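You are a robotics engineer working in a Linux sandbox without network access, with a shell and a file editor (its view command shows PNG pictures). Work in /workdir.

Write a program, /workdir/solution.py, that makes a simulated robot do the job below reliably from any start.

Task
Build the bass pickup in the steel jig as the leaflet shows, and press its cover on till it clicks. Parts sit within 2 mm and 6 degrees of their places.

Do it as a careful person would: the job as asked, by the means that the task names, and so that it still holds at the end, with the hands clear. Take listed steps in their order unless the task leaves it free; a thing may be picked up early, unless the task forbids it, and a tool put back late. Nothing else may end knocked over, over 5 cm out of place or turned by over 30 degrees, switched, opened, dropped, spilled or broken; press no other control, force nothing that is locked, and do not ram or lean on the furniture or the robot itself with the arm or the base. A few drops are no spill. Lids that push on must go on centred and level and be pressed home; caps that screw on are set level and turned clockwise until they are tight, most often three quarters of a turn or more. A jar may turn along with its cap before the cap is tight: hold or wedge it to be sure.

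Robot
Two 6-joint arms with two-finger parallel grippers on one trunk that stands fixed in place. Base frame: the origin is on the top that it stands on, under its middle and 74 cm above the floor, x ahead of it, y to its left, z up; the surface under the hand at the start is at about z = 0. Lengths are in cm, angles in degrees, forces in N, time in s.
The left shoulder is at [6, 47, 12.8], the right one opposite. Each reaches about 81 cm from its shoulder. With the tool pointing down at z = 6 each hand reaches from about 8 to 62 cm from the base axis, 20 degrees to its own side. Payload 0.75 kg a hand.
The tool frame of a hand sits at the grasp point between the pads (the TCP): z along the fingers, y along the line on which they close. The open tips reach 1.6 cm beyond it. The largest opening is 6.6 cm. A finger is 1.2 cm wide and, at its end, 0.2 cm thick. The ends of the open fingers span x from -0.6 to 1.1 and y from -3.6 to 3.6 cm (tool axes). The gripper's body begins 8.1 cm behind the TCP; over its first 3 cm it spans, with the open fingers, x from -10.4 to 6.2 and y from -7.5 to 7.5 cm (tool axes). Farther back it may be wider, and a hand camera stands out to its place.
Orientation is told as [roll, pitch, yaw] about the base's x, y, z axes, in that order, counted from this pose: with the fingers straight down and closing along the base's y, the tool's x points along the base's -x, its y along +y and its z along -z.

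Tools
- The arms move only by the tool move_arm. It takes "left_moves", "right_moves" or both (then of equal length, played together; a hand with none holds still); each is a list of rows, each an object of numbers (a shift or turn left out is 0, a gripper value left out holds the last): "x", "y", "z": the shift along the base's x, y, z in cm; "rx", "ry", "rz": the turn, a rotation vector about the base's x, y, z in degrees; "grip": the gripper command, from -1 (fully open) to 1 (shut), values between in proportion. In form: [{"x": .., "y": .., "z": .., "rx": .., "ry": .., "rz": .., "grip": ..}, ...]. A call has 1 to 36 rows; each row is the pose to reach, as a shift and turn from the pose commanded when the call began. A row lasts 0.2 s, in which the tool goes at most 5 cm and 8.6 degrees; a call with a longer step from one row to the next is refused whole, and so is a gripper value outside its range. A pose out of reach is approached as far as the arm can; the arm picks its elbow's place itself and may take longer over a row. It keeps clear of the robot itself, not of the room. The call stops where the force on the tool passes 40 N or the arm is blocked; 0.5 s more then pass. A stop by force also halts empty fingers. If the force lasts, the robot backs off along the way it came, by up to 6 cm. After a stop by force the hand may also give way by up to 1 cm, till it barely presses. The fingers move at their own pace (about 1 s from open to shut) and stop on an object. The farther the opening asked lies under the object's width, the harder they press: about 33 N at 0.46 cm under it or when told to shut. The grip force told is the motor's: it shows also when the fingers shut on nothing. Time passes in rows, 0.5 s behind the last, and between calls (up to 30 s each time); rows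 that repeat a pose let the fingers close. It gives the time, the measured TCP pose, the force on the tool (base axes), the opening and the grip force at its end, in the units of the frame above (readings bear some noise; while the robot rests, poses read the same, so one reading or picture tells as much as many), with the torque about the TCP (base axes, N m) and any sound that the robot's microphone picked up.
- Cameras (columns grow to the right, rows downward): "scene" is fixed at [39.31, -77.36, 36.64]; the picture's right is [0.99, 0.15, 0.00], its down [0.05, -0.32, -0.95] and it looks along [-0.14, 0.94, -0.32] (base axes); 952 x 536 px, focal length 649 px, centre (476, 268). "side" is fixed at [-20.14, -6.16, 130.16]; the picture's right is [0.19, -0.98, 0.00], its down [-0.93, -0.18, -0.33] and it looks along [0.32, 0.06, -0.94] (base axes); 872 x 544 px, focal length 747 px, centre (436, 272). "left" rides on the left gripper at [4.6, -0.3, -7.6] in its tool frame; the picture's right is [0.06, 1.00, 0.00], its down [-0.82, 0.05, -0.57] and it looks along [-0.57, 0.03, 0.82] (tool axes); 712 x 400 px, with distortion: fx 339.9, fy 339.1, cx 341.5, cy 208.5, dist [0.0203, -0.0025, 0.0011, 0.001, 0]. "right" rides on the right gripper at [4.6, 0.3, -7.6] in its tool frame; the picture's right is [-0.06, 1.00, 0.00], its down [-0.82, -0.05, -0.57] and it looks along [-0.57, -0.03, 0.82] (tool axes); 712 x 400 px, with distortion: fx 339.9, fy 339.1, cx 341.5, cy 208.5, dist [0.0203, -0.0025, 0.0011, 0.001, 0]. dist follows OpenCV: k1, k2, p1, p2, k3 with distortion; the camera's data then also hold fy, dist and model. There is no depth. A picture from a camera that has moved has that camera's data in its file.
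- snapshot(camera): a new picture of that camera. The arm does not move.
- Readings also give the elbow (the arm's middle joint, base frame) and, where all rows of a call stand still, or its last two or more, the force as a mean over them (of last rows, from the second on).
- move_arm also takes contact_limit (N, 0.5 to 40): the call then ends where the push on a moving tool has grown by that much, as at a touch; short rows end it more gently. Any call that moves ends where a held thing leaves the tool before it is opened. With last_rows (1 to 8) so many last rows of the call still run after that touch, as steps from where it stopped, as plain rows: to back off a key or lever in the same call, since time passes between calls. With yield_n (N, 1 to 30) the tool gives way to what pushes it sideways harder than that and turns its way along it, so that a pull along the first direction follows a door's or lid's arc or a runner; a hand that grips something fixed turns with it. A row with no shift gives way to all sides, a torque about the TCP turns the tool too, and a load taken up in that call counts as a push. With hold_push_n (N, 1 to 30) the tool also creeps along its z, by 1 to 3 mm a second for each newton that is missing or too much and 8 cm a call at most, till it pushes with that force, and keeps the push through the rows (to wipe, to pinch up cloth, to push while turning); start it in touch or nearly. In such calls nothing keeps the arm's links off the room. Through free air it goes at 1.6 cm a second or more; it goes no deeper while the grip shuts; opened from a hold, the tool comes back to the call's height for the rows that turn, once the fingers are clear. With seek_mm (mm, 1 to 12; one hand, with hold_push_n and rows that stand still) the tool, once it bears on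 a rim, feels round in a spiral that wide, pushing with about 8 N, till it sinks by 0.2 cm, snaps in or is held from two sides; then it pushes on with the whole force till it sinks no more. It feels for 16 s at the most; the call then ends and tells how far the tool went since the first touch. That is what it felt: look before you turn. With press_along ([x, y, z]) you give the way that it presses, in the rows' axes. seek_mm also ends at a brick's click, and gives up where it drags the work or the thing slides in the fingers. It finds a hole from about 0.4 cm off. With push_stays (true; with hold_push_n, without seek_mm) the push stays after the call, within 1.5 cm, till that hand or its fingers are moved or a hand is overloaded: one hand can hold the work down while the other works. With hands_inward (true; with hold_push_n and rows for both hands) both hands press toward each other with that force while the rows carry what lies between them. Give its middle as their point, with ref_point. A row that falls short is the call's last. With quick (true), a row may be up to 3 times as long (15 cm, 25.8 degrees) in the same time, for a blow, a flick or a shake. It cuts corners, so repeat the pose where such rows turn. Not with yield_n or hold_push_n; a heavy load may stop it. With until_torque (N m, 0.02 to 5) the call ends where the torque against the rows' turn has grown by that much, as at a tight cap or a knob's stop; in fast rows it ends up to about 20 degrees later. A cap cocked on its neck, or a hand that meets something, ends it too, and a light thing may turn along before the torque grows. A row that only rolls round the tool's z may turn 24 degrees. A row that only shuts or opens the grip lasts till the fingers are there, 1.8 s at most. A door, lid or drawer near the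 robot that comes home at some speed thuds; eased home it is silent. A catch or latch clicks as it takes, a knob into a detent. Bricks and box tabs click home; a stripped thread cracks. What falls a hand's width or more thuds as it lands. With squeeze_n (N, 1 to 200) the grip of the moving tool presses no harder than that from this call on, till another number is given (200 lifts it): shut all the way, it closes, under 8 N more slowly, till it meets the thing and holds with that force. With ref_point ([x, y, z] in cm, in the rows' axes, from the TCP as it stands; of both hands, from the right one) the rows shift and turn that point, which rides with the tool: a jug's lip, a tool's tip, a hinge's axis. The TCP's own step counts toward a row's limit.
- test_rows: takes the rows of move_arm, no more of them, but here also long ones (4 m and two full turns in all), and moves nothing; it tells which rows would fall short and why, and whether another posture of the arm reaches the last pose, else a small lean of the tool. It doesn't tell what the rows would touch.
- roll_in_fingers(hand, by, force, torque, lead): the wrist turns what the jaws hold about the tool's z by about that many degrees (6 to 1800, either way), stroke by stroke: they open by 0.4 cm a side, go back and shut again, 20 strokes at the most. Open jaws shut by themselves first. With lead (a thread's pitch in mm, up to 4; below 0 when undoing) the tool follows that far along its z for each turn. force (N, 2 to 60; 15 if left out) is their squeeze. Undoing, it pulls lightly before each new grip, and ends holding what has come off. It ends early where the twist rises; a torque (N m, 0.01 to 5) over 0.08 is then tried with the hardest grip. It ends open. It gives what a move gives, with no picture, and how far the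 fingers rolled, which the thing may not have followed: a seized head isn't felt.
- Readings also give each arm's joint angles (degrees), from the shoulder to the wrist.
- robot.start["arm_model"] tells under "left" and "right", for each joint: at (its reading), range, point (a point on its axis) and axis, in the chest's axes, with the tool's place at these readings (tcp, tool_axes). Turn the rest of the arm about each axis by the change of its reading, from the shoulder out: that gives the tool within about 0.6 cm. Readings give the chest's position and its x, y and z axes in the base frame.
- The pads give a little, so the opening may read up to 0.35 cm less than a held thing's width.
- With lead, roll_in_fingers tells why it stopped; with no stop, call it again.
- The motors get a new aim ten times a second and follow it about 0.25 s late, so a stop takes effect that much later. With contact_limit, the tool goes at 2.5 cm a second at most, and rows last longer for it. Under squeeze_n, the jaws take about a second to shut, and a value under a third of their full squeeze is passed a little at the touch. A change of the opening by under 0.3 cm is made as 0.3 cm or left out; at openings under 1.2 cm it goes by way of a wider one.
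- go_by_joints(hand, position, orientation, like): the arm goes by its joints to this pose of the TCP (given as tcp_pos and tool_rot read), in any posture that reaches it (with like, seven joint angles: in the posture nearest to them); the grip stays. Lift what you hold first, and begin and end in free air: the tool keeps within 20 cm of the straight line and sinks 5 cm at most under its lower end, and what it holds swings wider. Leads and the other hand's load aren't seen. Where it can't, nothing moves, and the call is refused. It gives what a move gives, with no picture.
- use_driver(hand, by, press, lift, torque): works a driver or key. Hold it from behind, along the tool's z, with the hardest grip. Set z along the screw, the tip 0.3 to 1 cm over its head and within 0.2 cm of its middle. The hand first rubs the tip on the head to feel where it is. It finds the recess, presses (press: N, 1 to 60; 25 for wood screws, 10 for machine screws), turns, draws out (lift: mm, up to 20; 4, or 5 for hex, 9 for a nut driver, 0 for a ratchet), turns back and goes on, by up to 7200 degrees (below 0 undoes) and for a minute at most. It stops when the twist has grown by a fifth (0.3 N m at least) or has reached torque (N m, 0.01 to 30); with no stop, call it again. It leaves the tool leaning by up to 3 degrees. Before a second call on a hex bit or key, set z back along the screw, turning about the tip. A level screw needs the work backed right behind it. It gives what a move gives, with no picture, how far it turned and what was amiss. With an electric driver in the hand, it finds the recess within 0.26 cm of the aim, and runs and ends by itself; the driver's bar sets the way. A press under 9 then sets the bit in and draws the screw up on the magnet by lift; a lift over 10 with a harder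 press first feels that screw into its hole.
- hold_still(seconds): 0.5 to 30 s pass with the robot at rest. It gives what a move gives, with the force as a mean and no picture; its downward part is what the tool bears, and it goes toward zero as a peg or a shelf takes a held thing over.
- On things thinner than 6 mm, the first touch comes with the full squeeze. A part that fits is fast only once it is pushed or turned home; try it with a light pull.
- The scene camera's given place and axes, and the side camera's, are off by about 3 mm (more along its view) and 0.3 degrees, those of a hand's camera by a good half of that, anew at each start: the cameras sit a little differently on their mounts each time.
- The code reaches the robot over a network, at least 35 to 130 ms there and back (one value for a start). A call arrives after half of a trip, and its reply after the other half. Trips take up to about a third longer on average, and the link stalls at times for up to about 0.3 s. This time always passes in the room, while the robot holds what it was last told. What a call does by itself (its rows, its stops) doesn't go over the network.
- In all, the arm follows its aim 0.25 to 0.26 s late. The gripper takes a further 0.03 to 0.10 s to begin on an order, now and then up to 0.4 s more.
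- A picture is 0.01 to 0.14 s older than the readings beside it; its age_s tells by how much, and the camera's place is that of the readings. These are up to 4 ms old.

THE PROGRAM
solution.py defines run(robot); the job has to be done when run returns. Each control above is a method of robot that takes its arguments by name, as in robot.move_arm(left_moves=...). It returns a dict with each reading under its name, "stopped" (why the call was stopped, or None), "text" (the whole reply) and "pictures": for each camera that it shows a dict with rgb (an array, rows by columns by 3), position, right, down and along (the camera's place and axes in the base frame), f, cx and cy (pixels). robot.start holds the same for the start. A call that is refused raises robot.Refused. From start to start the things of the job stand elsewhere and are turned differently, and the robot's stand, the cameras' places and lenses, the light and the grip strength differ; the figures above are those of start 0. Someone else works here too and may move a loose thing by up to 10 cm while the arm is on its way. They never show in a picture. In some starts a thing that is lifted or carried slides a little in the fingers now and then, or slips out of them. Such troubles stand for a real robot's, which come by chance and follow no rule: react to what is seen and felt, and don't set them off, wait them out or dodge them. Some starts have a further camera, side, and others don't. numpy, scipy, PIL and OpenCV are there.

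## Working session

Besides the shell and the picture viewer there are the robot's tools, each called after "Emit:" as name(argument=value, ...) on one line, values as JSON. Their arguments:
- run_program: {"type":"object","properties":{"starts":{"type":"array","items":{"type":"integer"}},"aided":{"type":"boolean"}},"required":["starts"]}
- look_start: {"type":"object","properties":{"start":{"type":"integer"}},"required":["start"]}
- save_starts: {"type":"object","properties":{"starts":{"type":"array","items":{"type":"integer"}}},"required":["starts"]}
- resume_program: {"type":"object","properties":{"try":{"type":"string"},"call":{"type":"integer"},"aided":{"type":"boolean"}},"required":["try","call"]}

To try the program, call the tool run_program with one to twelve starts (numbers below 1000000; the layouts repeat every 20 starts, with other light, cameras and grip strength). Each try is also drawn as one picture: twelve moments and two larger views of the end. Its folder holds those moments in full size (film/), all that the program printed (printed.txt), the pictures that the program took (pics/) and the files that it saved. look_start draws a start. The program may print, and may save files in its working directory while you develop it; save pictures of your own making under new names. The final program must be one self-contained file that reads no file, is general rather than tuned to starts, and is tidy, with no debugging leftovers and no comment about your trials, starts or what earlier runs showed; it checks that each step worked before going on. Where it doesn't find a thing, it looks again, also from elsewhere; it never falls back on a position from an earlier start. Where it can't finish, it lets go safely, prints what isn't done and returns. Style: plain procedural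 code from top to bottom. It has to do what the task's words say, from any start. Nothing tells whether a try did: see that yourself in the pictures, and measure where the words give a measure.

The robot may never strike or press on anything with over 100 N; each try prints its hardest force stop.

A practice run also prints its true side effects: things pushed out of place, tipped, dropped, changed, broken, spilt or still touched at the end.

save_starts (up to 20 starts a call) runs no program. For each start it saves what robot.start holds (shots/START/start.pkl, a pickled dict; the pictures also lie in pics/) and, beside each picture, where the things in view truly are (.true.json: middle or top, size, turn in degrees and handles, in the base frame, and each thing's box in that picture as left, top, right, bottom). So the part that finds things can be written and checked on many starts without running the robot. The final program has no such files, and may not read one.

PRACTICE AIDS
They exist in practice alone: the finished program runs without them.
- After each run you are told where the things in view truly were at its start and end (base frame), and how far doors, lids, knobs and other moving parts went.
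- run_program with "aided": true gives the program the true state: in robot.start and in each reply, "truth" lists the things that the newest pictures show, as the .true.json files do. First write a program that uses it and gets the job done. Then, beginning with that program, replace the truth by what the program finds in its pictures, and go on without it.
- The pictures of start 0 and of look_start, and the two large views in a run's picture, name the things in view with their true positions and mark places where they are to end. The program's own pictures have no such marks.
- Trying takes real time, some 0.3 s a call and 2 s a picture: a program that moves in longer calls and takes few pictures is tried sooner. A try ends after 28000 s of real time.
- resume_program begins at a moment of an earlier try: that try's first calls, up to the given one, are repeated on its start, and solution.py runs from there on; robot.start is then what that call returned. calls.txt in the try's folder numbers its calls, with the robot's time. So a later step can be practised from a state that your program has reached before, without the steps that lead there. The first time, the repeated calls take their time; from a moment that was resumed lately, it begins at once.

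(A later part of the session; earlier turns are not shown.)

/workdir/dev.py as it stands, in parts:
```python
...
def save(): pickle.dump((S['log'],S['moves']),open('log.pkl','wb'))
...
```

View /workdir/tmp/bars_c16.png

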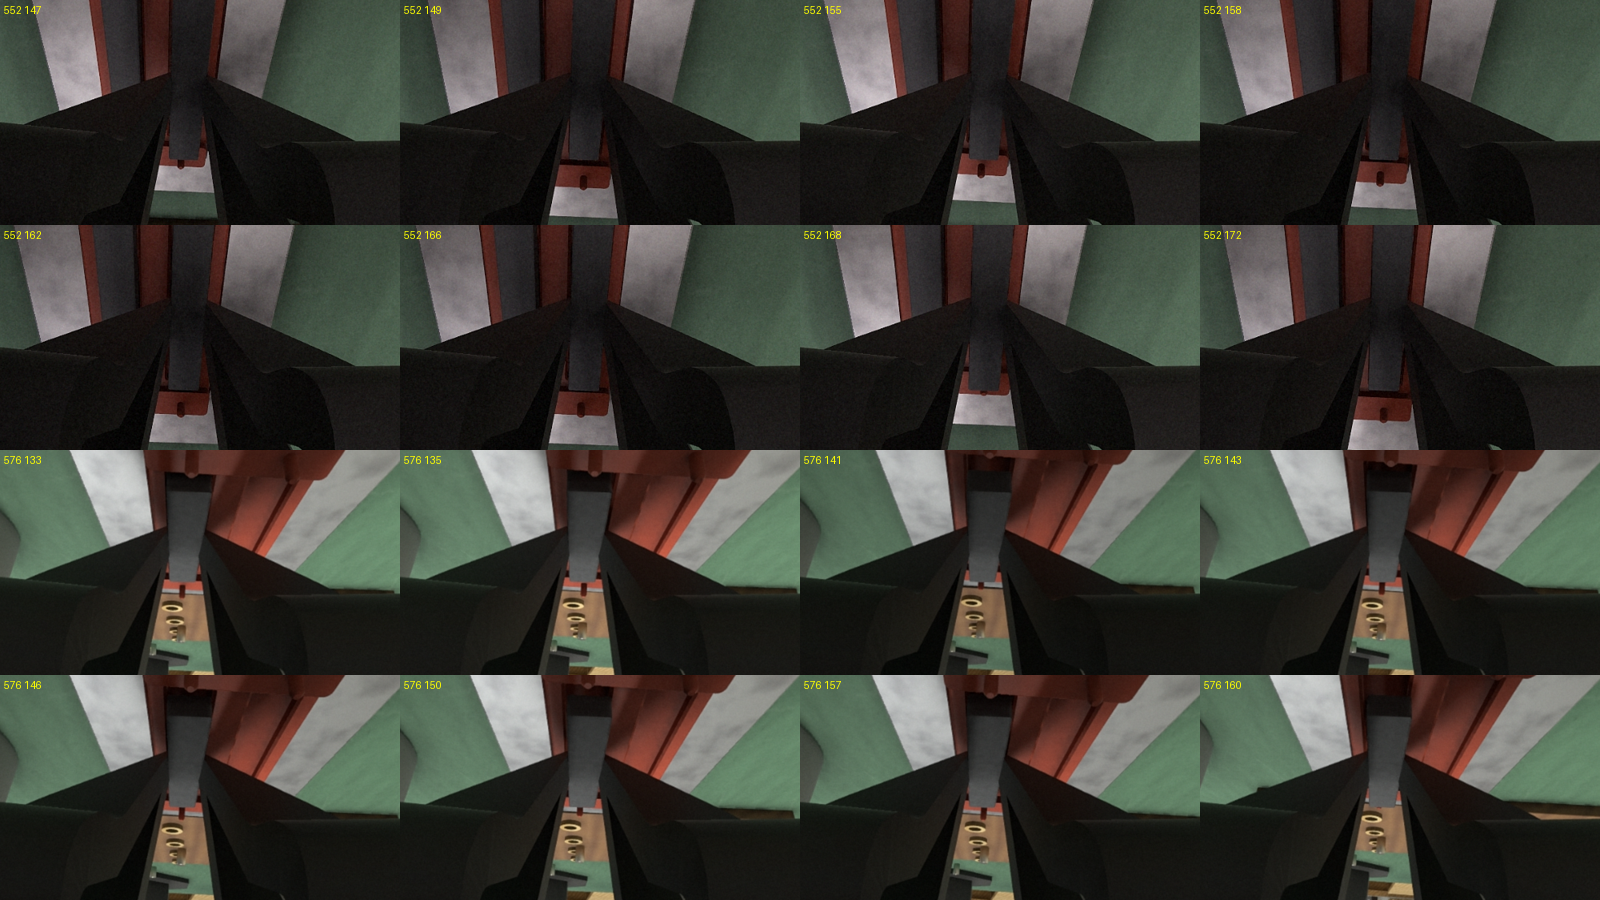

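Emit:
save_starts(starts=[559])

```text
shots/559: start.pkl, pics/000_scene.true.json, pics/000_right.true.json, pics/000_left.true.json, pics/000_side.true.json
```

```bash
cd /workdir; grep -h -A12 -i "coil board" $(find shots/559 shots/19 -name '*.true.json') 2>/dev/null | tr -d ' \n' | cut -c1-900; echo; for d in runs/0*_start*; do n=${d##*start}; if [ $((n % 20)) -eq 19 ]; then echo $d; fi; done | tr '\n' ' '; cmp solution.py final_v3.py && echo final is v3
```

```text
runs/003_start19 runs/040_start59 runs/041_start79 runs/048_start119 runs/062_start159 runs/063_start179 runs/069_start519 runs/073_start279 runs/076_start559 final is v3
```

```bash
cd /workdir; for f in shots/559/pics/*.true.json; do echo $f; tr -d ' \n' < $f | grep -o '"[a-z]*board"[^}]*' | cut -c1-200; done; tr -d ' \n' < shots/559/pics/000_left.true.json | cut -c1-500
```

```text
shots/559/pics/000_left.true.json
shots/559/pics/000_right.true.json
shots/559/pics/000_scene.true.json
shots/559/pics/000_side.true.json
{"time_s":0.0,"things":[{"name":"baseplate","centre":[30.8,23.5,1.8],"size":[9.2,4.6,1.8],"yaw":-90.0,"tilt":0,"foot_top_z":[0.9,2.7],"box":[468,-4,632,71]},{"name":"ferritebar","centre":[12.2,23.5,2.0],"size":[6.0,1.2,0.8],"yaw":-90.0,"tilt":0,"foot_top_z":[1.6,2.4]},{"name":"woundcoil","centre":[29.8,14.1,1.1],"size":[9.0,2.2,1.3],"yaw":180.0,"tilt":30,"foot_top_z":[0.0,2.2],"box":[386,-2,432,68]},{"name":"ferritebar","centre":[16.8,23.5,2.0],"size":[6.0,1.2,0.8],"yaw":-90.0,"tilt":0,"foot_top
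```

```bash
cd /workdir; ls runs/076_start559/film; python3 - <<'E'
from PIL import Image, ImageChops
import glob
f=sorted(glob.glob('runs/076_start559/film/*'))
a,b=Image.open(f[0]).convert('RGB'),Image.open(f[-1]).convert('RGB')
print(f[0],f[-1],a.size,b.size)
if a.size==b.size:
    d=ImageChops.difference(a,b).point(lambda v:min(255,v*5))
    o=Image.new('RGB',(a.width*2,a.height)); o.paste(b,(0,0)); o.paste(d,(a.width,0)); o.save('tmp/d559.png')
E
```

```text
00_0s.png
01_33s.png
02_55s.png
03_96s.png
04_147s.png
05_205s.png
06_255s.png
07_359s.png
08_494s.png
09_649s.png
10_721s.png
11_820s.png
runs/076_start559/film/00_0s.png runs/076_start559/film/11_820s.png (640, 400) (640, 400)
```

View /workdir/tmp/d559.png

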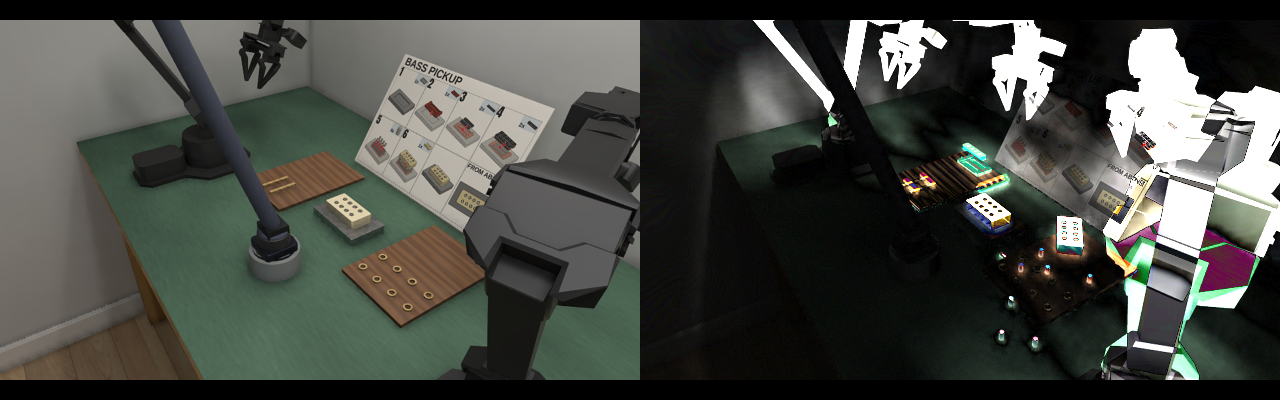

